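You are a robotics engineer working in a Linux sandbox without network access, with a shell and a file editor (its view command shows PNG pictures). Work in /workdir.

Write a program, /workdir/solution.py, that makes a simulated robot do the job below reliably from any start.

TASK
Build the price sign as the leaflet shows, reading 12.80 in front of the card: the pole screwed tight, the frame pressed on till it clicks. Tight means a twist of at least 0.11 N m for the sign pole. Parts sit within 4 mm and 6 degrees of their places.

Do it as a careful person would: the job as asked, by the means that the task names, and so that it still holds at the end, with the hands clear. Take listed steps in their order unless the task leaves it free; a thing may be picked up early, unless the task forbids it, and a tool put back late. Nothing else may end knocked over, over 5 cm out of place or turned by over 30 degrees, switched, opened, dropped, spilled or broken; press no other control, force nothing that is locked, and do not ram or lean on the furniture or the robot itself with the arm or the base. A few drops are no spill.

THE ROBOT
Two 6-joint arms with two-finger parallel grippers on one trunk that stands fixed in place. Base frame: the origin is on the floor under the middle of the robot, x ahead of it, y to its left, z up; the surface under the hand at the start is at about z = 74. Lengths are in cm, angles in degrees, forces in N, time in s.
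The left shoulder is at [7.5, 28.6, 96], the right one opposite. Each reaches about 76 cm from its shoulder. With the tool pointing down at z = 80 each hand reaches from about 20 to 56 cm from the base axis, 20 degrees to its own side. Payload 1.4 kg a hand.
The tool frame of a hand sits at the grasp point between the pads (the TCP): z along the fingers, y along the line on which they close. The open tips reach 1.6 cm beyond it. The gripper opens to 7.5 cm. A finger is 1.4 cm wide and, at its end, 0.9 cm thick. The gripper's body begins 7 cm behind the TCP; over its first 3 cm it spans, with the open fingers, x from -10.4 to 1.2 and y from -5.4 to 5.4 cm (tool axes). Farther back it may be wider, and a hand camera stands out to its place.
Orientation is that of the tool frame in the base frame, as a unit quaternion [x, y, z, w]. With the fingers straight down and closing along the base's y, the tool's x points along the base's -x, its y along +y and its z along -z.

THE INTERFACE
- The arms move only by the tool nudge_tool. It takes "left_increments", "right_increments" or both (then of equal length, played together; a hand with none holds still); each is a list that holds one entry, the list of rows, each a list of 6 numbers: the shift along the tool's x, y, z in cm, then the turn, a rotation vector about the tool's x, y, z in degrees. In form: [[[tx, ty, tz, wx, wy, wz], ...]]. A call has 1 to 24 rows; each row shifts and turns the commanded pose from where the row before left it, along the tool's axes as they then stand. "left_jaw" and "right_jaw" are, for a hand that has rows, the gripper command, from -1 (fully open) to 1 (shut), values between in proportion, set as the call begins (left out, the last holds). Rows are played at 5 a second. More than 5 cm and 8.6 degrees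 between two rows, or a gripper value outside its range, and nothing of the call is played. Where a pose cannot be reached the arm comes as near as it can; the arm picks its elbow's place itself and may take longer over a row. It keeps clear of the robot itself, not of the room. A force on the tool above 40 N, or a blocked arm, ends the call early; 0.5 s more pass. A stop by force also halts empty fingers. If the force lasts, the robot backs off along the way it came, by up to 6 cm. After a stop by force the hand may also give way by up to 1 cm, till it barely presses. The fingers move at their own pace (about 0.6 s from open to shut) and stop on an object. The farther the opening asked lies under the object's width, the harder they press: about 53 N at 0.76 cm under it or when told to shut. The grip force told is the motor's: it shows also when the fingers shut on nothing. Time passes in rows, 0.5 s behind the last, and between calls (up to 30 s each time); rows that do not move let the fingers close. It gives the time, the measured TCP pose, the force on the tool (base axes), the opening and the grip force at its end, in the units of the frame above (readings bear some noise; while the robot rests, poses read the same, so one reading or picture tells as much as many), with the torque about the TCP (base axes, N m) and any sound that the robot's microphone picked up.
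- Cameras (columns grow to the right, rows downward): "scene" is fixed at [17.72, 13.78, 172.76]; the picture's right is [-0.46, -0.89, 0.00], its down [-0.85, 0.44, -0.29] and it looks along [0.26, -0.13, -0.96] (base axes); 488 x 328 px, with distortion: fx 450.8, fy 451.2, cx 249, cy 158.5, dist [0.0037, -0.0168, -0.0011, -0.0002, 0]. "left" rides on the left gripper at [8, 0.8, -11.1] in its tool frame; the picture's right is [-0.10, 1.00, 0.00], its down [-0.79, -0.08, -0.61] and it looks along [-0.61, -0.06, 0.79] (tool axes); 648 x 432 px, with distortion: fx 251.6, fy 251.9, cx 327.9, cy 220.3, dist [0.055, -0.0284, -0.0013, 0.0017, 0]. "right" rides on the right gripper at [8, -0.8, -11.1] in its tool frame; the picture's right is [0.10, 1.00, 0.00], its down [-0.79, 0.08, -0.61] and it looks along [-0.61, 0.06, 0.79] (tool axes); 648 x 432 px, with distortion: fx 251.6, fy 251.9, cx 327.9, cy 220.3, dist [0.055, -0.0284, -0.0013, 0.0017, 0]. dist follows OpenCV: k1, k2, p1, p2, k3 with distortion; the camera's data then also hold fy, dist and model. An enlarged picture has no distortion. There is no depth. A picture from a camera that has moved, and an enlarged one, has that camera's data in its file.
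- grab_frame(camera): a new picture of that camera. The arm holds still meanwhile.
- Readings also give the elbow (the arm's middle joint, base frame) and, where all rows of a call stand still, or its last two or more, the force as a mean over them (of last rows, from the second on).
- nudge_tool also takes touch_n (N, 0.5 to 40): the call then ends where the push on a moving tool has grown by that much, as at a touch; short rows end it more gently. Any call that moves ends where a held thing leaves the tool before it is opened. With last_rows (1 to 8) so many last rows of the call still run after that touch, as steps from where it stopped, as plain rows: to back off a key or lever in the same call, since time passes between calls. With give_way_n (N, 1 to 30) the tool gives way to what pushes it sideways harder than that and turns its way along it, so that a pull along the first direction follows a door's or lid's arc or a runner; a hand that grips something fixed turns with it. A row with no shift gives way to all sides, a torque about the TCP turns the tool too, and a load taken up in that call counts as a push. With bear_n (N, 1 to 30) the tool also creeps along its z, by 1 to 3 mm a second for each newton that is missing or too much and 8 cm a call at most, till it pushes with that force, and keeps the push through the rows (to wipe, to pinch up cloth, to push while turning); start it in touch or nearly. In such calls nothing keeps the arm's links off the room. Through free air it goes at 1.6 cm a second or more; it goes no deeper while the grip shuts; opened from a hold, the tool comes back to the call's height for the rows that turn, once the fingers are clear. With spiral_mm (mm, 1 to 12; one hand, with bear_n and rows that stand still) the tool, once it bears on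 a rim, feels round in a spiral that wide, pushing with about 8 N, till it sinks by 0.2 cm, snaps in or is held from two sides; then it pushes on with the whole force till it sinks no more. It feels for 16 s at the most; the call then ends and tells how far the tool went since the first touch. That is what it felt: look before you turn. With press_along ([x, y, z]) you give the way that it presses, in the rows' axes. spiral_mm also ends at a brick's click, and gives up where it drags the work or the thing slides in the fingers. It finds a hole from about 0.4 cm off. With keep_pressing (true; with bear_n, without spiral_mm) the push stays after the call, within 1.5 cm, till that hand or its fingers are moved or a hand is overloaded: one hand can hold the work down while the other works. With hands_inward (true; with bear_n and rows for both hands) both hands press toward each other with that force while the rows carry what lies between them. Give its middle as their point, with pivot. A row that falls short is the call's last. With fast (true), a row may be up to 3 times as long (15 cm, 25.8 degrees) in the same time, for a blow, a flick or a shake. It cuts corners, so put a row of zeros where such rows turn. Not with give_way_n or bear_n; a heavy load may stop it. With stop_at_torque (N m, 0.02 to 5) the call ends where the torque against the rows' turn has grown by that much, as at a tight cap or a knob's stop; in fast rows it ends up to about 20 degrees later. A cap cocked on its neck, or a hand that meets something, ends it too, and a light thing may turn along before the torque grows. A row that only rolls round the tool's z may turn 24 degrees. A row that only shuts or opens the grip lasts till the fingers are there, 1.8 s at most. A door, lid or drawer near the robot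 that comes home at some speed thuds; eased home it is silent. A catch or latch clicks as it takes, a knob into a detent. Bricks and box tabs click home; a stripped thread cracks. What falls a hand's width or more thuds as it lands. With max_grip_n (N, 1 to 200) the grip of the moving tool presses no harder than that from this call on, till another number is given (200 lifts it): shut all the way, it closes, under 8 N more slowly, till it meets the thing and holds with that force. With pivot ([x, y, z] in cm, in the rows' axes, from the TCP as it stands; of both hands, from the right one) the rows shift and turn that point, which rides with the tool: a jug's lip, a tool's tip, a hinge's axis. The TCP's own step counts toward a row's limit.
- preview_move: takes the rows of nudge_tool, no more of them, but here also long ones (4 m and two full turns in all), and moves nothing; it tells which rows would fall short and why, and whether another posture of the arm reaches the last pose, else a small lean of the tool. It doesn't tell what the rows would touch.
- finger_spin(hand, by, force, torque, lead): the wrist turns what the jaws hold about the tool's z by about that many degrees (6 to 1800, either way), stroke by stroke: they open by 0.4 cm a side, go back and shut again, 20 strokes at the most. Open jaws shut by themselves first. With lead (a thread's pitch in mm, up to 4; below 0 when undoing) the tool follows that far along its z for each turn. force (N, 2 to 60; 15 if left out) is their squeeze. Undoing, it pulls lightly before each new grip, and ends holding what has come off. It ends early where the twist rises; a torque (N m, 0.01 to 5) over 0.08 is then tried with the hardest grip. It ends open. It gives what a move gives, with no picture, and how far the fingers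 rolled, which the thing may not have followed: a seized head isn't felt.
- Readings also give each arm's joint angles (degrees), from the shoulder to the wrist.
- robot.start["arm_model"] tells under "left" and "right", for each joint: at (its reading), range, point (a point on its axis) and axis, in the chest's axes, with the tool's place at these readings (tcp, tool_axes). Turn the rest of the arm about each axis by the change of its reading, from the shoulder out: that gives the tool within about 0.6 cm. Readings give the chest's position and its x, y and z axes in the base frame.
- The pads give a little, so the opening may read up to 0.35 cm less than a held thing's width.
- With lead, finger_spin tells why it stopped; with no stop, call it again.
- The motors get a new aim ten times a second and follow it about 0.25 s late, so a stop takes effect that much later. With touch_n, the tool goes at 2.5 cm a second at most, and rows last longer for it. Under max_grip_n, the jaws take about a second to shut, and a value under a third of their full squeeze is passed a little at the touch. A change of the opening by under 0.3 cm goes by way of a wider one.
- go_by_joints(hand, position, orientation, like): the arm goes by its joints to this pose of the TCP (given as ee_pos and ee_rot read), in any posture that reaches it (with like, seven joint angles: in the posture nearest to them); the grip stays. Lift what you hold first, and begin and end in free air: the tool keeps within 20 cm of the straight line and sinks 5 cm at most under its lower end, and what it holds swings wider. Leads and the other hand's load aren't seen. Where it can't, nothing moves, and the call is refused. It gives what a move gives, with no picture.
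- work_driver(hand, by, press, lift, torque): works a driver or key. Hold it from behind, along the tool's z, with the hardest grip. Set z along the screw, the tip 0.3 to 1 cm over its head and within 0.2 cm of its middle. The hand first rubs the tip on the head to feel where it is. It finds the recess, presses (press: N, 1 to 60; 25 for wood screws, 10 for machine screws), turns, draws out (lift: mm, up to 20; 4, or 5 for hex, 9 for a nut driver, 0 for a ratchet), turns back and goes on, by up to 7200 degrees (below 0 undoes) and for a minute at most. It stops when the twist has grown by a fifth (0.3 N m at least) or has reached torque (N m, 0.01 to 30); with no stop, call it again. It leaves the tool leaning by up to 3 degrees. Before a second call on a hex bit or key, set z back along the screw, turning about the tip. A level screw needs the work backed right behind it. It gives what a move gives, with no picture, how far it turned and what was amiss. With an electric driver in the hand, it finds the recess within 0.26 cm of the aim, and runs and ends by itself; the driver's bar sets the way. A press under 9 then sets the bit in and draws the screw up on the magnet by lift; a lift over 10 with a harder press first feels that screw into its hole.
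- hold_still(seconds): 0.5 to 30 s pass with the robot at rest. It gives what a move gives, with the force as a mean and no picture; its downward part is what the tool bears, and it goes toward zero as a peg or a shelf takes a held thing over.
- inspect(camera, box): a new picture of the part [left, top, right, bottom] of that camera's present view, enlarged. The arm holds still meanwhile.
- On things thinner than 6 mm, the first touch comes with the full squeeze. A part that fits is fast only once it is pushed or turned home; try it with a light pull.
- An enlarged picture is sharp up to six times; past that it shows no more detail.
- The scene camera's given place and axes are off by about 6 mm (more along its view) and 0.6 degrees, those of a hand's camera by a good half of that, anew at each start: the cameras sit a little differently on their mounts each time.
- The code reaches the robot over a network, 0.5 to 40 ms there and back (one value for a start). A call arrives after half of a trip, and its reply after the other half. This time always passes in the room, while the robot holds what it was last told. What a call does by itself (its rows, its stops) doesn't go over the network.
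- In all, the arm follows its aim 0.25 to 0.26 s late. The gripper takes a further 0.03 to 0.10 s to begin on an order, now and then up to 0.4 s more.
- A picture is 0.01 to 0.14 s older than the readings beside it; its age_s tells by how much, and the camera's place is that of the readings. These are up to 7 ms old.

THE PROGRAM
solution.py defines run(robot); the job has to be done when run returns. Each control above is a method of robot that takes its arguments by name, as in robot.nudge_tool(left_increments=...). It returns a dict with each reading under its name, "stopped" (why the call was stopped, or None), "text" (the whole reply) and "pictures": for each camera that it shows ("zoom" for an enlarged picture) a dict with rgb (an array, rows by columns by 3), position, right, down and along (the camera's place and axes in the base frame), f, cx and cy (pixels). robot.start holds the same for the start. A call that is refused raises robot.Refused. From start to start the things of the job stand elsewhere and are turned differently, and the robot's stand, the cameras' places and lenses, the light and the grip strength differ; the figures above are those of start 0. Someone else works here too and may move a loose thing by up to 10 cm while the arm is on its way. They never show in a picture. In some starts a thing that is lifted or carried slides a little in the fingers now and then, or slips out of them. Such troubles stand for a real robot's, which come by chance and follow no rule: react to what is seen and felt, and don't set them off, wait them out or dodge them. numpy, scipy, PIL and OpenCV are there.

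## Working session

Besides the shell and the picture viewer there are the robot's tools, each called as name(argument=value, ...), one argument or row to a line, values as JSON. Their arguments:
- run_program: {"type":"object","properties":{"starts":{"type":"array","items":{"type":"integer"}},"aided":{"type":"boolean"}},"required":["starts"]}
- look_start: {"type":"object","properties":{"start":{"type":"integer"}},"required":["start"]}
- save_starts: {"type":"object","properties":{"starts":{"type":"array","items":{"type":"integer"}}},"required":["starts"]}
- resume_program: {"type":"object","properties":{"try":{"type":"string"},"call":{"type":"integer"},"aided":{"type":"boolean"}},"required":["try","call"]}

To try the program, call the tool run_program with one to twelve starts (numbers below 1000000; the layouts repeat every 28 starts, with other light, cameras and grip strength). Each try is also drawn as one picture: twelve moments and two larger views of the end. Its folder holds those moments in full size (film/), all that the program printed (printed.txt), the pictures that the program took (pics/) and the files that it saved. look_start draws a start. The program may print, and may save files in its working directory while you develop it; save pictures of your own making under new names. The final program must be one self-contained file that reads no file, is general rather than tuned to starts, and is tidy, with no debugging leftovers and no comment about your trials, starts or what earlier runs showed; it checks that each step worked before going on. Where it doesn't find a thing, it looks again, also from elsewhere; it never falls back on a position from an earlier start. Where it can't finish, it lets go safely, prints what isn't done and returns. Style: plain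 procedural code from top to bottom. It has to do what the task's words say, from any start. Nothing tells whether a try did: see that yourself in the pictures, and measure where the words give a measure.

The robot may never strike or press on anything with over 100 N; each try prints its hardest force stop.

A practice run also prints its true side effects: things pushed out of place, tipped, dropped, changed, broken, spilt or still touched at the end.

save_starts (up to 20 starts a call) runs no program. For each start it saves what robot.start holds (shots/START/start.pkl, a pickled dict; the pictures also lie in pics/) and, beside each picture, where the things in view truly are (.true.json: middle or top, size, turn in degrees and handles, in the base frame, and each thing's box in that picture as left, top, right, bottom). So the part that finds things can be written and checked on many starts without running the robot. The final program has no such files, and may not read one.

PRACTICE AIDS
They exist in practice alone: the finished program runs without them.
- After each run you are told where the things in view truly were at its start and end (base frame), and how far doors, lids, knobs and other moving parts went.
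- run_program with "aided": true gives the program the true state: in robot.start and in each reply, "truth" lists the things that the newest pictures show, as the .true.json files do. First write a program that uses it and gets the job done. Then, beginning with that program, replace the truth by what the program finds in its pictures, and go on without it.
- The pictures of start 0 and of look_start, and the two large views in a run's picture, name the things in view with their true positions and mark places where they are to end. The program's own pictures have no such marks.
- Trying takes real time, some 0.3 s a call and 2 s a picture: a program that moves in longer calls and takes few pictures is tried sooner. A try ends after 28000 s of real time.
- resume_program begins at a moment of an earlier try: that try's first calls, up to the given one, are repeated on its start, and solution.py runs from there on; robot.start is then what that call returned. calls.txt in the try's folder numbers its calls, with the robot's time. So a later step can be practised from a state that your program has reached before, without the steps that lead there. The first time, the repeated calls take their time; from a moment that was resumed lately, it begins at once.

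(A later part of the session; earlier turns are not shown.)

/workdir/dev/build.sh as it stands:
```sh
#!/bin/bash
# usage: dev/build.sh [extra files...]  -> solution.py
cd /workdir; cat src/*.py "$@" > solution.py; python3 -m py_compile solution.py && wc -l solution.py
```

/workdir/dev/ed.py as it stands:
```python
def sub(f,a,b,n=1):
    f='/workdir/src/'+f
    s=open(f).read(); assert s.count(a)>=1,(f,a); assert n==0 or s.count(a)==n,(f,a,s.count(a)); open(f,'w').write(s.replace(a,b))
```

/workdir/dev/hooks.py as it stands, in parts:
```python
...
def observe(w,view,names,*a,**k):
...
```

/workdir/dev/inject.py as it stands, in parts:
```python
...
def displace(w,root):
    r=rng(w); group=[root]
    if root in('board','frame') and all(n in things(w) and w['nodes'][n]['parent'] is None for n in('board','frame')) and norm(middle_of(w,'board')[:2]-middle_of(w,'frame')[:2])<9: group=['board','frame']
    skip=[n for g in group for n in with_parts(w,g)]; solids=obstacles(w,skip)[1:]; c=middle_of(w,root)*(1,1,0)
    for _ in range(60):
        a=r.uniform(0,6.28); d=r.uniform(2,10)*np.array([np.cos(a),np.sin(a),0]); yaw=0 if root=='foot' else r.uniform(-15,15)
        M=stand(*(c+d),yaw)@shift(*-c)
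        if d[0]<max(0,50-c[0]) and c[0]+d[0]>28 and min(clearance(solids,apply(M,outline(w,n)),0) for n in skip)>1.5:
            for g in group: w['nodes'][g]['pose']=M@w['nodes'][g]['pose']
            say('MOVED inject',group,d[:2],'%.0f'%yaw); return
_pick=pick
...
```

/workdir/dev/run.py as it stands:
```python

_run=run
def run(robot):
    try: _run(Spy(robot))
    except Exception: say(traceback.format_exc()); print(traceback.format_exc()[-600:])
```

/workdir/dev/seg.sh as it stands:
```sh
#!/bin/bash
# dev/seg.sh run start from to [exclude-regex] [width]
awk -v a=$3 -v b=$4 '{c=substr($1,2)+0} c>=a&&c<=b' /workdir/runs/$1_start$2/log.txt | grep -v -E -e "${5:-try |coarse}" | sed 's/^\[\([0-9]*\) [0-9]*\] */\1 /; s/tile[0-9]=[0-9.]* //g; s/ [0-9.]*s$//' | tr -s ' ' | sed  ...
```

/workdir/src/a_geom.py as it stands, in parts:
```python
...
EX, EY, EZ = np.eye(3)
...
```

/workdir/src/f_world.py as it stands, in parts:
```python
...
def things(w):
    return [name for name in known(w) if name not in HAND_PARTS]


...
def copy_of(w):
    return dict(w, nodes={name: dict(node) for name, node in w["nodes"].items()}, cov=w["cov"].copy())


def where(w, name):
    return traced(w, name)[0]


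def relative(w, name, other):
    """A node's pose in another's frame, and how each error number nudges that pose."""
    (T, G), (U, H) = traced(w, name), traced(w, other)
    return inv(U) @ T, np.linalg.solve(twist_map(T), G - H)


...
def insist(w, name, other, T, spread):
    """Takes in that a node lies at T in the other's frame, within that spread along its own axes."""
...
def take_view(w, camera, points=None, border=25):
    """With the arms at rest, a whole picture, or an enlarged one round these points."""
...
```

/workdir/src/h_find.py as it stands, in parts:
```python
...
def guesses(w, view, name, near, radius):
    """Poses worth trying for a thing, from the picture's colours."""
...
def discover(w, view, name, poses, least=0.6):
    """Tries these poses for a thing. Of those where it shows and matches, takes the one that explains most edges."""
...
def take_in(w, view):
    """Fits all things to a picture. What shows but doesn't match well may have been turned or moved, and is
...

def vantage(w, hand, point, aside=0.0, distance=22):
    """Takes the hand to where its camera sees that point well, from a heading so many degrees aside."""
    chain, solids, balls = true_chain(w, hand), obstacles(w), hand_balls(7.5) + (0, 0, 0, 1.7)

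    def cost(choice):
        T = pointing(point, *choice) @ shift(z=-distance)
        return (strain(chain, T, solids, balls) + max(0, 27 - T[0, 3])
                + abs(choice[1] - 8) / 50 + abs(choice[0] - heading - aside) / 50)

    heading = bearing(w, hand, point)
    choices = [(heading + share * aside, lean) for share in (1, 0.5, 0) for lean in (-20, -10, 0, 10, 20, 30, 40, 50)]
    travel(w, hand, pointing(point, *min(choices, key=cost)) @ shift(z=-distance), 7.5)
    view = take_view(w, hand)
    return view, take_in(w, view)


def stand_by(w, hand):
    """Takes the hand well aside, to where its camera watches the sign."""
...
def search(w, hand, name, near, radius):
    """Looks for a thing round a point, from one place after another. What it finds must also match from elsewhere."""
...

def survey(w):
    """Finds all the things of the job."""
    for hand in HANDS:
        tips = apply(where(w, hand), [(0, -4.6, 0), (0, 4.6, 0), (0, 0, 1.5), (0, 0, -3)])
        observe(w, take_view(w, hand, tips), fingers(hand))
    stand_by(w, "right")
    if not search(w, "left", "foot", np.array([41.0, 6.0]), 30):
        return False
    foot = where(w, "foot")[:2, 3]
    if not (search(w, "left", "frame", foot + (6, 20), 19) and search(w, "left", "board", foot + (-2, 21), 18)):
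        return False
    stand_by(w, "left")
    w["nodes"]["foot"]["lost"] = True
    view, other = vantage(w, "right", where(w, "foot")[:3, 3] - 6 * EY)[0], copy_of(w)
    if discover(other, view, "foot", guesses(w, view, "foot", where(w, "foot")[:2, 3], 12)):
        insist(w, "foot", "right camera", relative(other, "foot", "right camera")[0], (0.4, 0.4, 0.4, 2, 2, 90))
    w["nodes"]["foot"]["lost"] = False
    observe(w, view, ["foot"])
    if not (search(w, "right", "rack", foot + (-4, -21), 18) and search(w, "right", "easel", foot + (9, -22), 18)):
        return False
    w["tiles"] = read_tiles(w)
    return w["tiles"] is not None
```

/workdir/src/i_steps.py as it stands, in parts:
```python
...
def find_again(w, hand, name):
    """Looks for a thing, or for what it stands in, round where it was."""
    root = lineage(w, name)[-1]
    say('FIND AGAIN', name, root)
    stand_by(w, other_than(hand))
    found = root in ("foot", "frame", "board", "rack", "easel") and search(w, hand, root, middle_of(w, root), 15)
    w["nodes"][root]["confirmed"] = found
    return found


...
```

run_program(
  starts=[56,57,60,64,65,66,67,68,70,73],
)

```text
start 56: the program ran to its end; ended at 678 s after 554 calls; force stops 0; side effects: none; picture: runs/033_start56/film.png
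truly, at the start (base frame, cm): number one tile middle [40.9, -19.6, 77.6], turned -94.0 degrees; number two tile middle [33.6, -21.7, 77.6], turned -94.0 degrees; number eight tile middle [34.7, -6.1, 77.6], turned -94.0 degrees; number zero tile middle [41.7, -9.3, 77.6], turned -94.0 degrees; rice wine card middle [48.8, -16.7, 80.5], turned -94.0 degrees; sign pole middle [35.7, 26.3, 80.4], turned -87.0 degrees; number frame middle [50.5, 27.6, 77.0], turned 111.0 degrees; display hook middle [34.4, -45.1, 78.7], turned -90.0 degrees; display hook middle [34.4, -50.5, 78.7], turned -90.0 degrees; display hook middle [34.4, -55.9, 78.7], turned -90.0 degrees; hook holder middle [36.4, -50.5, 76.8], turned -90.0 degrees; peg board middle [40.7, 26.6, 75.2], turned -87.0 degrees; sign foot middle [43.1, 5.5, 75.6], turned -90.0 degrees; chalk box middle [32.6, -68.5, 79.3], turned -95.0 degrees; number three tile middle [34.3, -11.3, 77.6], turned -94.0 degrees; number five tile middle [33.9, -16.5, 77.6], turned -94.0 degrees
truly, at the end (base frame, cm): number one tile middle [42.3, 12.0, 91.1], turned -89.0 degrees; number two tile middle [42.4, 8.2, 91.1], turned -90.0 degrees; number eight tile middle [42.4, 2.8, 91.1], turned -90.0 degrees; number zero tile middle [42.4, -1.0, 91.1], turned -89.0 degrees; rice wine card middle [44.2, 5.5, 94.0], turned -90.0 degrees; sign pole middle [43.1, 5.5, 81.3], turned -50.0 degrees; number frame middle [43.1, 5.5, 88.1], turned -89.0 degrees; number five tile middle [33.9, -16.5, 77.6], turned -94.0 degrees; number nine tile middle [41.3, -14.4, 77.6], turned -94.0 degrees; number three tile middle [34.3, -11.3, 77.6], turned -94.0 degrees; display hook middle [34.4, -45.1, 78.7], turned -90.0 degrees; tile holder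 middle [37.7, -14.2, 75.0], turned -94.0 degrees; peg board middle [40.7, 26.6, 75.2], turned -87.0 degrees; card holder middle [48.8, -16.7, 75.2], turned -94.0 degrees; display hook middle [34.4, -50.5, 78.7], turned -90.0 degrees; hook holder middle [36.4, -50.5, 76.8], turned -90.0 degrees
The sign is built.

start 57: the program ran to its end; ended at 661 s after 529 calls; force stops 0; side effects: none; picture: runs/033_start57/film.png
truly, at the start (base frame, cm): number one tile middle [29.7, -20.8, 77.6], turned -106.0 degrees; number two tile middle [22.1, -21.3, 77.6], turned -106.0 degrees; number eight tile middle [26.4, -6.3, 77.6], turned -106.0 degrees; number zero tile middle [32.6, -10.8, 77.6], turned -106.0 degrees; rice wine card middle [43.0, -22.3, 80.5], turned -86.0 degrees; sign pole middle [22.3, 21.7, 80.4], turned -75.0 degrees; number frame middle [36.2, 27.2, 77.0], turned 140.0 degrees; number nine tile middle [31.2, -15.8, 77.6], turned -106.0 degrees; number five tile middle [23.5, -16.3, 77.6], turned -106.0 degrees; number three tile middle [25.0, -11.3, 77.6], turned -106.0 degrees; tile holder middle [27.7, -14.8, 75.0], turned -106.0 degrees; card holder middle [43.1, -22.3, 75.2], turned -86.0 degrees; sign foot middle [33.1, 5.5, 75.6], turned -90.0 degrees; display hook middle [24.4, -45.1, 78.7], turned -90.0 degrees; peg board middle [27.1, 23.0, 75.2], turned -75.0 degrees; display hook middle [24.4, -50.5, 78.7], turned -90.0 degrees
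truly, at the end (base frame, cm): number one tile middle [32.4, 12.1, 91.1], turned -90.0 degrees; number two tile middle [32.4, 8.1, 91.1], turned -90.0 degrees; number eight tile middle [32.4, 2.8, 91.1], turned -90.0 degrees; number zero tile middle [32.4, -1.0, 91.1], turned -89.0 degrees; rice wine card middle [34.2, 5.5, 94.0], turned -90.0 degrees; sign pole middle [33.1, 5.5, 81.3], turned -84.0 degrees; number frame middle [33.1, 5.5, 88.1], turned -89.0 degrees; number nine tile middle [31.2, -15.8, 77.6], turned -106.0 degrees; number five tile middle [23.5, -16.3, 77.6], turned -106.0 degrees; card holder middle [43.2, -22.3, 75.2], turned -86.0 degrees; display hook middle [24.4, -45.1, 78.7], turned -90.0 degrees; tile holder middle [27.7, -14.8, 75.0], turned -106.0 degrees; number three tile middle [25.0, -11.3, 77.6], turned -106.0 degrees; peg board middle [27.1, 23.0, 75.2], turned -74.0 degrees; display hook middle [24.4, -50.5, 78.7], turned -90.0 degrees; hook holder middle [26.4, -50.5, 76.8], turned -90.0 degrees
The sign is built.

start 60: the program ran to its end; ended at 723 s after 563 calls; force stops 0; side effects: none; picture: runs/033_start60/film.png
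truly, at the start (base frame, cm): number one tile middle [42.3, -19.8, 77.6], turned -84.0 degrees; number two tile middle [35.4, -23.2, 77.6], turned -84.0 degrees; number eight tile middle [33.8, -7.7, 77.6], turned -84.0 degrees; number zero tile middle [41.2, -9.5, 77.6], turned -84.0 degrees; rice wine card middle [48.9, -14.2, 80.5], turned -89.0 degrees; sign pole middle [30.4, 31.8, 80.4], turned -96.0 degrees; number frame middle [39.8, 30.8, 78.2], turned -96.0 degrees; display hook middle [29.4, -45.5, 78.7], turned -90.0 degrees; display hook middle [29.4, -50.9, 78.7], turned -90.0 degrees; display hook middle [29.4, -40.1, 78.7], turned -90.0 degrees; hook holder middle [31.4, -45.5, 76.8], turned -90.0 degrees; chalk box middle [27.6, -63.5, 79.3], turned -95.0 degrees; sign foot middle [38.1, 10.5, 75.6], turned -90.0 degrees; number three tile middle [34.3, -12.9, 77.6], turned -84.0 degrees; paper clip box middle [28.6, -72.5, 78.4], turned -87.0 degrees; counter rack middle [46.9, -65.5, 83.5], turned -90.0 degrees
truly, at the end (base frame, cm): number one tile middle [37.3, 17.0, 91.1], turned -90.0 degrees; number two tile middle [37.3, 13.1, 91.1], turned -90.0 degrees; number eight tile middle [37.3, 7.9, 91.1], turned -90.0 degrees; number zero tile middle [37.4, 4.0, 91.1], turned -90.0 degrees; rice wine card middle [38.9, 10.5, 94.0], turned -89.0 degrees; sign pole middle [38.1, 10.5, 81.3], turned -36.0 degrees; number frame middle [38.1, 10.5, 88.1], turned -90.0 degrees; number five tile middle [35.0, -18.0, 77.6], turned -83.0 degrees; number three tile middle [34.4, -12.9, 77.6], turned -83.0 degrees; number nine tile middle [41.9, -14.6, 77.6], turned -83.0 degrees; tile holder middle [38.3, -15.1, 75.0], turned -83.0 degrees; display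 hook middle [29.4, -40.1, 78.7], turned -90.0 degrees; peg board middle [35.3, 31.3, 75.2], turned -96.0 degrees; display hook middle [29.4, -45.5, 78.7], turned -90.0 degrees; card holder middle [49.0, -14.2, 75.2], turned -89.0 degrees; hook holder middle [31.4, -45.5, 76.8], turned -90.0 degrees
The sign is built.

start 64: the program ran to its end; ended at 753 s after 607 calls; force stops 0; side effects: none; picture: runs/033_start64/film.png
truly, at the start (base frame, cm): number one tile middle [38.8, -30.8, 77.6], turned -98.0 degrees; number two tile middle [31.3, -32.4, 77.6], turned -98.0 degrees; number eight tile middle [33.5, -16.9, 77.6], turned -98.0 degrees; number zero tile middle [40.2, -20.5, 77.6], turned -98.0 degrees; rice wine card middle [49.0, -26.6, 80.5], turned -94.0 degrees; sign pole middle [33.8, 16.9, 80.4], turned -112.0 degrees; number frame middle [45.3, 10.6, 78.2], turned -43.0 degrees; number five tile middle [32.0, -27.2, 77.6], turned -98.0 degrees; number three tile middle [32.7, -22.1, 77.6], turned -98.0 degrees; number nine tile middle [39.5, -25.6, 77.6], turned -98.0 degrees; sign foot middle [38.1, -4.5, 75.6], turned -90.0 degrees; tile holder middle [36.0, -25.2, 75.0], turned -98.0 degrees; peg board middle [38.5, 15.0, 75.2], turned -112.0 degrees; card holder middle [49.0, -26.6, 75.2], turned -94.0 degrees; display hook middle [29.4, -55.1, 78.7], turned -90.0 degrees; display hook middle [29.4, -60.5, 78.7], turned -90.0 degrees
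truly, at the end (base frame, cm): number one tile middle [33.6, 5.4, 91.1], turned -90.0 degrees; number two tile middle [33.5, 1.5, 91.1], turned -91.0 degrees; number eight tile middle [33.5, -3.8, 91.1], turned -90.0 degrees; number zero tile middle [33.5, -7.7, 91.1], turned -89.0 degrees; rice wine card middle [35.1, -1.2, 94.0], turned -90.0 degrees; sign pole middle [34.2, -1.1, 81.3], turned -35.0 degrees; number frame middle [34.2, -1.1, 88.1], turned -90.0 degrees; number five tile middle [32.0, -27.3, 77.6], turned -98.0 degrees; number nine tile middle [39.5, -25.6, 77.6], turned -98.0 degrees; number three tile middle [32.7, -22.1, 77.6], turned -98.0 degrees; tile holder middle [35.9, -25.2, 75.0], turned -98.0 degrees; display hook middle [29.4, -55.1, 78.7], turned -90.0 degrees; card holder middle [49.0, -26.6, 75.2], turned -94.0 degrees; peg board middle [38.4, 15.0, 75.2], turned -112.0 degrees; display hook middle [29.4, -60.5, 78.7], turned -90.0 degrees; folded t-shirt middle [24.0, 57.0, 77.1], turned -89.0 degrees
The sign is built.

start 65: the program ran to its end; ended at 844 s after 698 calls; force stops 0; side effects: none; picture: runs/033_start65/film.png
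truly, at the start (base frame, cm): number one tile middle [38.5, -17.9, 77.6], turned -96.0 degrees; number two tile middle [31.1, -19.7, 77.6], turned -96.0 degrees; number eight tile middle [32.8, -4.2, 77.6], turned -96.0 degrees; number zero tile middle [39.7, -7.5, 77.6], turned -96.0 degrees; rice wine card middle [47.1, -8.2, 80.5], turned -93.0 degrees; sign pole middle [36.4, 31.8, 80.4], turned -104.0 degrees; number frame middle [45.6, 29.4, 78.2], turned -104.0 degrees; display hook middle [29.4, -45.5, 78.7], turned -90.0 degrees; display hook middle [29.4, -40.1, 78.7], turned -90.0 degrees; display hook middle [29.4, -50.9, 78.7], turned -90.0 degrees; hook holder middle [31.4, -45.5, 76.8], turned -90.0 degrees; sign foot middle [38.1, 10.5, 75.6], turned -90.0 degrees; peg board middle [41.2, 30.6, 75.2], turned -104.0 degrees; chalk box middle [27.6, -63.5, 79.3], turned -95.0 degrees; leaflet middle [63.4, 16.5, 87.3], turned -92.0 degrees; paper clip box middle [28.6, -72.5, 78.4], turned -87.0 degrees
truly, at the end (base frame, cm): number one tile middle [37.8, 17.2, 91.1], turned -91.0 degrees; number two tile middle [37.7, 13.3, 91.1], turned -91.0 degrees; number eight tile middle [37.6, 8.0, 91.1], turned -91.0 degrees; number zero tile middle [37.5, 4.1, 91.1], turned -91.0 degrees; rice wine card middle [39.3, 10.7, 94.0], turned -91.0 degrees; sign pole middle [38.3, 10.6, 81.3], turned -41.0 degrees; number frame middle [38.3, 10.6, 88.1], turned -91.0 degrees; number five tile middle [31.7, -14.5, 77.6], turned -96.0 degrees; number nine tile middle [39.1, -12.7, 77.6], turned -96.0 degrees; number three tile middle [32.2, -9.4, 77.6], turned -96.0 degrees; tile holder middle [35.6, -12.3, 75.0], turned -96.0 degrees; display hook middle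 [29.4, -40.1, 78.7], turned -90.0 degrees; peg board middle [41.2, 30.6, 75.2], turned -104.0 degrees; display hook middle [29.4, -45.5, 78.7], turned -90.0 degrees; card holder middle [47.1, -8.2, 75.2], turned -94.0 degrees; hook holder middle [31.4, -45.5, 76.8], turned -90.0 degrees
The sign is built.

start 66: the program ran to its end; ended at 665 s after 543 calls; force stops 0; side effects: none; picture: runs/033_start66/film.png
truly, at the start (base frame, cm): number one tile middle [37.2, -27.8, 77.6], turned -83.0 degrees; number two tile middle [30.3, -31.2, 77.6], turned -83.0 degrees; number eight tile middle [28.5, -15.7, 77.6], turned -83.0 degrees; number zero tile middle [36.0, -17.4, 77.6], turned -83.0 degrees; rice wine card middle [43.6, -25.6, 80.5], turned -89.0 degrees; sign pole middle [33.2, 21.1, 80.4], turned -112.0 degrees; number frame middle [42.0, 17.5, 78.2], turned -112.0 degrees; number five tile middle [29.7, -26.0, 77.6], turned -83.0 degrees; number three tile middle [29.1, -20.9, 77.6], turned -83.0 degrees; number nine tile middle [36.6, -22.6, 77.6], turned -83.0 degrees; tile holder middle [33.0, -23.0, 75.0], turned -83.0 degrees; sign foot middle [33.1, 0.5, 75.6], turned -90.0 degrees; card holder middle [43.6, -25.6, 75.2], turned -89.0 degrees; peg board middle [37.9, 19.2, 75.2], turned -112.0 degrees; display hook middle [24.4, -50.1, 78.7], turned -90.0 degrees; leaflet middle [59.8, 7.8, 87.3], turned -91.0 degrees
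truly, at the end (base frame, cm): number one tile middle [32.2, 7.2, 91.1], turned -90.0 degrees; number two tile middle [32.2, 3.3, 91.1], turned -89.0 degrees; number eight tile middle [32.3, -1.9, 91.1], turned -90.0 degrees; number zero tile middle [32.3, -5.8, 91.1], turned -89.0 degrees; rice wine card middle [33.8, 0.7, 94.0], turned -89.0 degrees; sign pole middle [32.9, 0.7, 81.3], turned -43.0 degrees; number frame middle [32.9, 0.7, 88.1], turned -89.0 degrees; number five tile middle [29.8, -26.1, 77.6], turned -83.0 degrees; number nine tile middle [36.6, -22.6, 77.6], turned -83.0 degrees; number three tile middle [29.1, -20.9, 77.6], turned -83.0 degrees; tile holder middle [33.0, -23.0, 75.0], turned -83.0 degrees; card holder middle [43.7, -25.6, 75.2], turned -89.0 degrees; display hook middle [24.4, -50.1, 78.7], turned -90.0 degrees; peg board middle [37.8, 19.2, 75.2], turned -112.0 degrees; display hook middle [24.4, -55.5, 78.7], turned -90.0 degrees; hook holder middle [26.4, -55.5, 76.8], turned -90.0 degrees
The sign is built.

start 67: the program ran to its end; ended at 696 s after 536 calls; force stops 0; side effects: none; picture: runs/033_start67/film.png
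truly, at the start (base frame, cm): number one tile middle [38.4, -12.0, 77.6], turned -66.0 degrees; number two tile middle [33.0, -17.4, 77.6], turned -66.0 degrees; number eight tile middle [26.5, -3.1, 77.6], turned -66.0 degrees; number zero tile middle [34.2, -2.5, 77.6], turned -66.0 degrees; rice wine card middle [47.8, -16.4, 80.5], turned -86.0 degrees; sign pole middle [37.6, 26.9, 80.4], turned -85.0 degrees; number frame middle [50.3, 28.7, 78.2], turned -96.0 degrees; display hook middle [29.4, -45.5, 78.7], turned -90.0 degrees; display hook middle [29.4, -40.1, 78.7], turned -90.0 degrees; display hook middle [29.4, -50.9, 78.7], turned -90.0 degrees; sign foot middle [38.1, 10.5, 75.6], turned -90.0 degrees; peg board middle [42.6, 27.4, 75.2], turned -85.0 degrees; hook holder middle [31.4, -45.5, 76.8], turned -90.0 degrees; chalk box middle [27.6, -63.5, 79.3], turned -95.0 degrees; number nine tile middle [36.3, -7.3, 77.6], turned -66.0 degrees; number three tile middle [28.7, -7.9, 77.6], turned -66.0 degrees
truly, at the end (base frame, cm): number one tile middle [37.3, 18.0, 91.1], turned -89.0 degrees; number two tile middle [37.3, 14.1, 91.1], turned -89.0 degrees; number eight tile middle [37.4, 8.8, 91.1], turned -89.0 degrees; number zero tile middle [37.5, 4.9, 91.1], turned -89.0 degrees; rice wine card middle [39.4, 11.5, 94.0], turned -89.0 degrees; sign pole middle [38.1, 11.5, 81.3], turned -14.0 degrees; number frame middle [38.1, 11.5, 88.1], turned -89.0 degrees; number five tile middle [30.8, -12.6, 77.6], turned -66.0 degrees; number three tile middle [28.6, -7.9, 77.6], turned -66.0 degrees; number nine tile middle [36.3, -7.3, 77.6], turned -66.0 degrees; display hook middle [29.4, -40.1, 78.7], turned -90.0 degrees; tile holder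 middle [33.0, -8.8, 75.0], turned -66.0 degrees; card holder middle [47.9, -16.4, 75.2], turned -87.0 degrees; display hook middle [29.4, -45.5, 78.7], turned -90.0 degrees; peg board middle [42.6, 27.4, 75.2], turned -85.0 degrees; hook holder middle [31.4, -45.5, 76.8], turned -90.0 degrees
The sign is built.

start 68: the program ran to its end; ended at 738 s after 579 calls; force stops 0; side effects: none; picture: runs/033_start68/film.png
truly, at the start (base frame, cm): number one tile middle [33.1, -28.2, 77.6], turned -88.0 degrees; number two tile middle [25.9, -31.0, 77.6], turned -88.0 degrees; number eight tile middle [25.5, -15.5, 77.6], turned -88.0 degrees; number zero tile middle [32.8, -17.9, 77.6], turned -88.0 degrees; rice wine card middle [47.2, -21.4, 80.5], turned -106.0 degrees; sign pole middle [40.3, 24.0, 80.4], turned -123.0 degrees; number frame middle [53.3, 14.5, 77.0], turned 80.0 degrees; number nine tile middle [32.9, -23.1, 77.6], turned -88.0 degrees; number five tile middle [25.8, -25.8, 77.6], turned -88.0 degrees; number three tile middle [25.6, -20.6, 77.6], turned -88.0 degrees; tile holder middle [29.3, -23.1, 75.0], turned -88.0 degrees; card holder middle [47.3, -21.5, 75.2], turned -106.0 degrees; folded t-shirt middle [24.0, 62.0, 77.1], turned -89.0 degrees; folded t-shirt middle [25.0, 62.4, 75.0], turned -91.0 degrees; display hook middle [29.4, -50.1, 78.7], turned -90.0 degrees; peg board middle [44.5, 21.3, 75.2], turned -123.0 degrees
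truly, at the end (base frame, cm): number one tile middle [33.7, 10.4, 91.1], turned -90.0 degrees; number two tile middle [33.7, 6.5, 91.1], turned -90.0 degrees; number eight tile middle [33.7, 1.3, 91.1], turned -91.0 degrees; number zero tile middle [33.8, -2.7, 91.1], turned -91.0 degrees; rice wine card middle [35.2, 4.0, 94.0], turned -90.0 degrees; sign pole middle [34.4, 3.9, 81.3], turned -56.0 degrees; number frame middle [34.4, 3.9, 88.1], turned -90.0 degrees; number nine tile middle [32.9, -23.0, 77.6], turned -88.0 degrees; number five tile middle [25.8, -25.8, 77.6], turned -88.0 degrees; number three tile middle [25.7, -20.6, 77.6], turned -89.0 degrees; tile holder middle [29.3, -23.1, 75.0], turned -88.0 degrees; card holder middle [47.3, -21.5, 75.2], turned -106.0 degrees; display hook middle [29.4, -50.1, 78.7], turned -90.0 degrees; peg board middle [44.5, 21.3, 75.2], turned -123.0 degrees; display hook middle [29.4, -55.5, 78.7], turned -90.0 degrees; folded t-shirt middle [24.0, 62.0, 77.1], turned -89.0 degrees
The sign is built.

start 70: the program ran to its end; ended at 715 s after 585 calls; force stops 0; side effects: none; picture: runs/033_start70/film.png
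truly, at the start (base frame, cm): number one tile middle [44.1, -19.0, 77.6], turned -100.0 degrees; number two tile middle [36.6, -20.3, 77.6], turned -100.0 degrees; number eight tile middle [39.3, -4.9, 77.6], turned -100.0 degrees; number zero tile middle [45.9, -8.7, 77.6], turned -100.0 degrees; rice wine card middle [52.9, -13.9, 80.5], turned -89.0 degrees; sign pole middle [35.7, 34.8, 80.4], turned -98.0 degrees; number frame middle [51.2, 31.0, 77.0], turned 57.0 degrees; display hook middle [34.4, -45.5, 78.7], turned -90.0 degrees; display hook middle [34.4, -50.9, 78.7], turned -90.0 degrees; display hook middle [34.4, -40.1, 78.7], turned -90.0 degrees; hook holder middle [36.4, -45.5, 76.8], turned -90.0 degrees; sign foot middle [43.1, 10.5, 75.6], turned -90.0 degrees; chalk box middle [32.6, -63.5, 79.3], turned -95.0 degrees; peg board middle [40.6, 34.1, 75.2], turned -98.0 degrees; paper clip box middle [33.6, -72.5, 78.4], turned -87.0 degrees; number three tile middle [38.4, -10.1, 77.6], turned -100.0 degrees
truly, at the end (base frame, cm): number one tile middle [42.3, 17.0, 91.1], turned -90.0 degrees; number two tile middle [42.3, 13.1, 91.1], turned -90.0 degrees; number eight tile middle [42.4, 7.9, 91.1], turned -90.0 degrees; number zero tile middle [42.4, 4.0, 91.1], turned -90.0 degrees; rice wine card middle [43.8, 10.5, 94.0], turned -90.0 degrees; sign pole middle [43.1, 10.5, 81.3], turned -70.0 degrees; number frame middle [43.1, 10.5, 88.1], turned -90.0 degrees; number five tile middle [37.5, -15.2, 77.6], turned -100.0 degrees; number three tile middle [38.4, -10.1, 77.6], turned -100.0 degrees; number nine tile middle [45.0, -13.9, 77.6], turned -100.0 degrees; tile holder middle [41.5, -13.2, 75.0], turned -100.0 degrees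; display hook middle [34.4, -40.1, 78.7], turned -90.0 degrees; peg board middle [40.6, 34.1, 75.2], turned -98.0 degrees; display hook middle [34.4, -45.5, 78.7], turned -90.0 degrees; card holder middle [52.8, -13.9, 75.2], turned -89.0 degrees; hook holder middle [36.4, -45.5, 76.8], turned -90.0 degrees
The sign is built.

start 73: the program ran to its end; ended at 717 s after 572 calls; force stops 0; side effects: none; picture: runs/033_start73/film.png
truly, at the start (base frame, cm): number one tile middle [32.1, -28.6, 77.6], turned -100.0 degrees; number two tile middle [24.6, -29.9, 77.6], turned -100.0 degrees; number eight tile middle [27.4, -14.5, 77.6], turned -100.0 degrees; number zero tile middle [34.0, -18.4, 77.6], turned -100.0 degrees; rice wine card middle [43.3, -26.2, 80.5], turned -82.0 degrees; sign pole middle [23.7, 19.9, 80.4], turned -76.0 degrees; number frame middle [34.5, 23.7, 78.2], turned 151.0 degrees; number nine tile middle [33.1, -23.5, 77.6], turned -100.0 degrees; sign foot middle [33.1, 0.5, 75.6], turned -90.0 degrees; number five tile middle [25.5, -24.8, 77.6], turned -100.0 degrees; number three tile middle [26.4, -19.6, 77.6], turned -100.0 degrees; tile holder middle [29.5, -22.8, 75.0], turned -100.0 degrees; card holder middle [43.4, -26.2, 75.2], turned -82.0 degrees; peg board middle [28.6, 21.1, 75.2], turned -76.0 degrees; display hook middle [24.4, -50.1, 78.7], turned -90.0 degrees; leaflet middle [61.7, 8.6, 87.3], turned -90.0 degrees
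truly, at the end (base frame, cm): number one tile middle [32.3, 7.0, 91.1], turned -88.0 degrees; number two tile middle [32.4, 3.1, 91.1], turned -89.0 degrees; number eight tile middle [32.5, -2.2, 91.1], turned -88.0 degrees; number zero tile middle [32.6, -6.1, 91.1], turned -88.0 degrees; rice wine card middle [34.4, 0.5, 94.0], turned -88.0 degrees; sign pole middle [33.1, 0.5, 81.3], turned -88.0 degrees; number frame middle [33.1, 0.5, 88.1], turned -88.0 degrees; number nine tile middle [33.0, -23.5, 77.6], turned -100.0 degrees; number five tile middle [25.5, -24.8, 77.6], turned -100.0 degrees; number three tile middle [26.4, -19.6, 77.6], turned -100.0 degrees; tile holder middle [29.5, -22.8, 75.0], turned -100.0 degrees; peg board middle [28.6, 21.1, 75.2], turned -76.0 degrees; display hook middle [24.4, -50.1, 78.7], turned -90.0 degrees; card holder middle [43.3, -26.2, 75.2], turned -81.0 degrees; display hook middle [24.4, -55.5, 78.7], turned -90.0 degrees; hook holder middle [26.4, -55.5, 76.8], turned -90.0 degrees
The sign is built.
```

```bash
cd /workdir; ls runs/033_start56 | wc -l; python3 dev/ev.py 033 | sed 's/MOVED inject/INJ/g; s/FIND AGAIN/FA/g' | cut -c1-560;  grep -c leant runs/033_*/log.txt | grep -v ':0'; ls dev/*.py | grep -v -E '/(t|m)[0-9]+.py' | tr '\n' ' '
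```

```text
283
56 | @48 INJ ['board'] [-0.43 -7.49] 11; @53 MOVED board [0.39 7.45 -0.01 -0.02 0.02 -10.96]; tw 0.45; @195 screwpole x2; @232 grip frame 0.83 0.0 0.0 0.6 0.6 -1.1 -0.1; @362 INJ ['rack'] [-1.4 2.84] -9; @370 FA tile 0 rack; @377 s2:FAIL; @397 INJ ['foot'] [1.72 4.04] 0; @402 MOVED foot [-1.78 -4.14 -0.06 -0.07 -0.03 0.]; @522 grip card 0.83 0.1 -0.0 0.1 0.3 4.0 0.0
57 | @71 INJ ['foot'] [5.75 4.34] 0; @74 MOVED foot [-5.87 -4.26 0. -0. -0.03 -0.]; tw 0.47; @251 INJ ['rack'] [1.62 -2.85] 2; @256 MOVED rack [-1.57 2.82 0. 0.02 -0.01 -1.9]; @411 INJ ['rack'] [1.81 2.19] 3; @418 FA tile 4 rack; @424 s3:FAIL
60 | @51 INJ ['board', 'frame'] [0.35 -6.79] 13; @56 MOVED board [-0.5 6.64 0. -0.03 -0.02 -13.16]; tw 0.38; @189 screwpole x2; @189 INJ ['board', 'frame'] [-2.08 1.69] -1; @198 FA frame frame; @211 pressframe:FAIL; @214 MOVED board [2. -1.78 0.04 -0.01 -0.07 -179.79]; @226 INJ ['foot'] [-3.28 -0.42] 0; @231 MOVED foot [3.33 0.37 -0.06 -0.14 0.04 0.]; @427 INJ ['rack'] [-2.04 0.86] -3; @435 FA tile 4 rack; @441 s3:FAIL
64 | spot -4 4; @103 grip pole 0.71 0.0 -0.1 1.7 -0.2 -0.1 0.0; tw 0.34; @213 screwpole x2; @213 INJ ['board', 'frame'] [-3.75 8.01] 10; @217 MOVED board [4.38 -6.69 0.03 0.03 0.18 170.21]; @222 FA frame frame; @235 pressframe:FAIL; @252 INJ ['foot'] [-5. -1.] 0; @255 MOVED foot [4.91 0.95 -0.03 -0.16 0.17 0.]; @264 grip frame 0.8 -0.0 0.0 0.5 0.5 -1.1 -0.1; @344 INJ ['rack'] [2.89 3.49] 9; @353 FA tile 3 rack; @359 s1:FAIL; @436 s1 x2; @507 INJ ['foot'] [-4.02 3.09] 0; @511 MOVED foot [3.73 -3.35 -0.06 0.03 0.02 0.]; @511 refit frame 0.76 -0.0 0.0 -0.0 
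65 | spot 0 2; tw 0.42; @195 INJ ['board', 'frame'] [-3.4 6.12] -12; @200 MOVED board [3.05 -6.9 0.02 -0.1 -0.12 -168.12]; @207 FA frame frame; @220 pressframe:FAIL; @392 grip tile 3 0.67 -0.0 0.0 0.6 -0.0 1.0 -0.0; @475 s1 x4; @492 INJ ['foot'] [2.9 3.17] 0; @497 MOVED foot [-2.91 -3.37 -0.06 -0.09 -0.03 -0.]; @507 grip tile 0 0.61 0.0 0.0 0.7 -0.1 2.0 0.1; @535 s2:FAIL; @591 grip tile 4 0.63 -0.1 0.0 0.6 -0.2 0.8 0.0; @634 INJ ['foot'] [-6.55 5.42] 0; @638 refit board 0.63 -0.5 0.3 0.0 -0.0 0.0 -0.1; @646 FA frame foot; @655 refit frame 0.72 0.1 -0.1 -
66 | tw 0.37; @189 grip frame 0.83 -0.0 0.0 1.3 0.1 -1.1 -0.1; @300 s0 x2; @326 grip tile 3 0.55 0.0 -0.0 0.0 -0.3 -0.5 0.4; @461 INJ ['easel'] [3.2 -3.59] 7; @470 FA card easel; @477 s4:FAIL; @507 grip card 0.77 0.3 0.0 0.5 0.1 8.0 -0.2
67 | spot 0 2; @72 INJ ['board', 'frame'] [-3.88 3.54] -5; @77 MOVED board [3.72 -3.42 0.01 -0.03 0. 4.44]; tw 0.32; @192 FA frame frame; @205 pressframe:FAIL
68 | spot -4 4; @51 INJ ['foot'] [-1.93 -1.35] 0; @55 MOVED foot [1.82 1.29 0.01 0.01 -0.07 0.]; @73 INJ ['board'] [-7.84 2.14] -7; @82 FA pole board; @88 screwpole:FAIL; tw 0.25; tw 0.59; @211 INJ ['frame'] [-1.3 -7.46] -6; @223 FA frame frame; @236 pressframe:FAIL; @342 INJ ['rack'] [3.77 2.47] 14; @346 MOVED rack [-3.74 -2.47 0.02 0.04 -0.01 -14.55]; @418 s1 x2; @535 INJ ['foot'] [1.97 -4.32] 0; @539 MOVED foot [-1.96 4.27 -0.06 -0.12 -0.01 0.]
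70 | @48 INJ ['board'] [-0.93 3.47] -2; @52 MOVED board [0.88 -3.56 0. 0.01 -0. 1.53]; tw 0.39; @213 screwpole x3; @355 s0 x2; @507 grip tile 4 0.69 -0.1 0.0 0.6 -0.0 1.3 -0.0; @531 s3 x2; @555 grip card 0.78 0.2 -0.0 0.7 0.2 -0.6 -0.1
73 | @38 refit frame 0.67 1.3 0.5 -0.0 0.0 -0.0 -1.0; @41 refit foot 0.63 -0.1 -1.7 -0.0 -0.0 -0.0 0.0; @44 refit board 0.82 0.7 -0.9 -0.0 0.0 0.0 -0.0; @55 refit board 0.7 0.1 1.1 -0.0 -0.0 0.0 -0.5; @75 refit foot 0.75 -0.1 1.3 -0.0 0.0 -0.0 -0.0; @76 MOVED foot [-0. -1.68 -0.01 -0.08 -0.02 0.]; @81 grip pole 0.45 0.0 -0.0 -0.0 0.2 -0.0 -0.0; @90 refit board 0.78 0.1 -0.4 0.0 -0.0 -0.0 0.1; @91 refit foot 0.77 0.2 0.7 -0.0 0.0 0.0 0.0; @97 refit foot 0.67 -0.1 -0.7 0.0 0.0 0.0 0.0; @98 refit foot 0.71 0.2 0.7 -0.0 -0.0 0.0 -0.0; tw 0.49; @176 refit rac
dev/aid.py dev/base0.py dev/bundle.py dev/c_fit_old.py dev/ckdata.py dev/dbg.py dev/ev.py dev/hooks.py dev/inject.py dev/lay.py dev/lib.py dev/mo.py dev/mont.py dev/ms.py dev/rect.py dev/run.py 
```

```bash
cd /workdir; dev/seg.sh 033 73 0 100 'try |coarse|REFIT|down ' 110 | head -60; python3 dev/ev.py 033 73 | cut -c560-1500
```

```text
1 obs 1 l f838 lF-1=.91 lF1=.93
2 obs 2 r f847 rF-1=.89 rF1=.90
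6 obs 3 l f252 
9 obs 4 l f252 foot=.76
12 obs 5 l f252 foot=.81
15 obs 6 l f252 foot=.83 frame=.71
18 obs 7 l f252 foot=.84 frame=.77
22 obs 8 l f252 foot=.78 frame=.84
25 obs 9 l f252 foot=.84 frame=.72
28 obs 10 l f252 foot=.83 frame=.81 board=.66 pole=.85
32 obs 11 r f252 frame=.48 board=.70 pole=.42
32 obs 11 r f252 foot=.13
35 obs 12 r f252 foot=.16 frame=.35 board=.69 pole=.44
38 obs 13 r f252 foot=.14 frame=.27 board=.62 pole=.54
41 obs 14 r f252 foot=.11 frame=.66 board=.64 pole=.57 rack=.69
44 obs 15 r f252 foot=.73 frame=.70 board=.49 rack=.64
47 obs 16 r f252 foot=.83 frame=.65 board=.80 pole=.58 rack=.65 easel=.75 card=.90
50 obs 17 r f252 foot=.79 frame=.40 board=.75 rack=.81 easel=.79 card=.76
51 obs 18 r f736 rack=.81 easel=.90
51 digits [6 3 0 4] [.95 .94 .92 .95]
51 STEP survey True
51 spot 1.7 [. . .]
51 STEP place_foot True
51 pick pole [. . 7.7] [-. . -1.]
55 obs 19 l f252 foot=.12 frame=.80 board=.40 pole=.16
59 obs 20 l f1092 board=.68 pole=.46
59 in place pole ['0.56 .67', '0.46 .62']
64 obs 21 l f252 foot=.03 frame=.83 board=.73 pole=.58
69 gap pole 2.11
72 obs 22 l f252 foot=.16 frame=.80 board=.70 pole=.57
75 obs 23 l f252 foot=.11 frame=.73 board=.77 pole=.64 rack=.01 easel=.57 card=.19
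76 obs 24 r f252 foot=.29 frame=.65 board=.66 pole=.36 rack=.73 easel=.80 card=.86
76 MOVED foot [-. -1.68 -.01 -.08 -.02 .]
76 obs 24 r f252 foot=.82 frame=.66 board=.62 pole=.35 rack=.74 easel=.81 card=.84
81 obs 25 l f769 foot=.05 board=.70
81 obs 26 r f882 foot=.68 frame=.85 board=.44
81 GRIP pole .45 [.03 -.03 -.03 .25 -.01 -.]
81 in place foot ['0.75 .75', '0.82 .82', '0.05 .05', '0.68 .68']
90 obs 27 r f1223 foot=.67 frame=.51 board=.33 pole=.17
91 obs 28 l f1364 foot=.08 pole=.48
93 above pole [.02 -. .29]
94 touch [.04 .08 -.15]
97 obs 29 r f1250 foot=.08 frame=.71 board=.80 pole=.37
98 obs 30 l f1376 foot=.11 pole=.51
98 seen [-.04 .11 -.41]
ck 0.9 0.1 0.8 -0.0 -0.0 0.0 0.3; @177 MOVED inject ['board', 'frame'] [2.55 4.21] -1; @185 FIND AGAIN frame frame; @191 MOVED board [-2.76 -4.28 0.02 -0.03 -0.32 -178.8]; @201 pressframe:FAIL; @444 MOVED inject ['rack'] [0.83 4.52] -0; @451 FIND AGAIN tile 4 rack; @457 s3:FAIL
```

```bash
cd /workdir; dev/seg.sh 033 65 385 476 'try |coarse|REFIT|down |obs' 110; echo; dev/seg.sh 033 65 500 560 'try |coarse|REFIT|down |obs' 110
```

```text
388 seen [.05 .02 -.04]
392 GRIP tile 3 .67 [-.01 .01 .59 -.02 .96 -.02]
405 above tile 3 [.07 .03 .31]
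406 touch [.1 -.24 -.1]
416 seen [.21 -.17 -.01]
420 GRIP tile 3 .72 [.02 . -.06 -. -.42 .02]
432 above tile 3 [-.03 -.08 .24]
433 touch [.06 -.2 -.07]
443 seen [.05 -.19 .02]
447 GRIP tile 3 .74 [. . -.02 -. -.13 .]
462 above tile 3 [.04 .12 .45]
463 touch [.28 -.05 -.63]
466 seen [.29 -.01 -.61]
469 in frame tile 3 [-2.58 -.84 2.99] [-.36 .12 .3]
475 in frame tile 3 [-2.65 -.65 3.2] [-.14 -.23 -.59]
475 STEP fit_sheet 1 True
475 pick tile 0 [. . 5.2] [-.5 . -.87]

507 GRIP tile 0 .61 [.04 . .65 -.15 1.97 .14]
507 in place frame ['0.82 .88', '0.77 .82', '0.84 .85', '0.84 .69']
520 above tile 0 [-.14 -.08 .63]
521 touch [.16 -.28 -.33]
527 seen [.06 .01 -.67]
530 in frame tile 0 [3.23 -.79 4.1] [-.29 -.14 -.87]
531 in frame tile 0 [3.27 -.81 4.06] [.14 .16 -.83]
532 in frame tile 0 [3.22 -.82 4.03] [-.06 -.18 -1.01]
533 in frame tile 0 [3.25 -.79 4.01] [-.2 -.36 -.88]
534 in frame tile 0 [3.2 -.82 4.04] [.05 -.1 -.87]
535 in frame tile 0 [3.26 -.8 3.96] [. -.36 -.76]
535 STEP fit_sheet 2 False
541 GRIP tile 0 .65 [-.01 . -.21 -.1 .18 .01]
541 in place frame ['0.86 .77', '0.77 .81', '0.87 .86', '0.83 .69']
552 above tile 0 [.07 .04 .08]
553 touch [.1 .02 -.66]
556 seen [.07 .03 -.62]
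559 in frame tile 0 [2.79 -.73 2.94] [-.03 -.04 -.16]
```

```bash
cd /workdir
python3 - <<'E'
import sys; sys.path.insert(0,'dev')
from ed import sub
sub('h_find.py','''def vantage(w, hand, point, aside=0.0, distance=22):
    """Takes the hand to where its camera sees that point well, from a heading so many degrees aside."""
''','''def view_from(w, hand, point, aside=0.0, distance=22):
    """A picture from where the hand's camera sees that point well, at a heading so many degrees aside."""
''')
sub('h_find.py','''    view = take_view(w, hand)
    return view, take_in(w, view)
''','''    return take_view(w, hand)


def vantage(w, hand, point, aside=0.0, distance=22):
    view = view_from(w, hand, point, aside, distance)
    return view, take_in(w, view)
''')
sub('h_find.py','''    stand_by(w, "left")
    w["nodes"]["foot"]["lost"] = True
    view, other = vantage(w, "right", where(w, "foot")[:3, 3] - 6 * EY)[0], copy_of(w)
    if discover(other, view, "foot", guesses(w, view, "foot", where(w, "foot")[:2, 3], 12)):
        insist(w, "foot", "right camera", relative(other, "foot", "right camera")[0], (0.4, 0.4, 0.4, 2, 2, 90))
    w["nodes"]["foot"]["lost"] = False
    observe(w, view, ["foot"])
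    if not (search(w, "right", "rack", foot + (-4, -21), 18) and search(w, "right", "easel", foot + (9, -22), 18)):
''','''    stand_by(w, "left")
    if not (tie_arms(w) and search(w, "right", "rack", foot + (-4, -21), 18)
            and search(w, "right", "easel", foot + (9, -22), 18)):
''')
sub('h_find.py','''def survey(w):''','''def tie_arms(w):
    """Ties the right arm's calibration to the left one's by what both cameras see, beginning with the foot."""
    foot = where(w, "foot")[:3, 3]
    for aside in (0, -30, 30):
        view, other, trial = view_from(w, "right", foot - 6 * EY, aside), copy_of(w), copy_of(w)
        if discover(other, view, "foot", guesses(w, view, "foot", foot, 12)):
            insist(trial, "foot", "right camera", relative(other, "foot", "right camera")[0], (0.3, 0.3, 0.3, 2, 2, 90))
            if observe(trial, view, things(trial)).get("foot", 0) > 0.6:
                w.update(trial)
                return True
    return False


def survey(w):''')
E
dev/build.sh dev/hooks.py dev/run.py
```

```text
1781 solution.py
Traceback (most recent call last):
  File "<stdin>", line 2, in <module>
ModuleNotFoundError: No module named 'ed'
```

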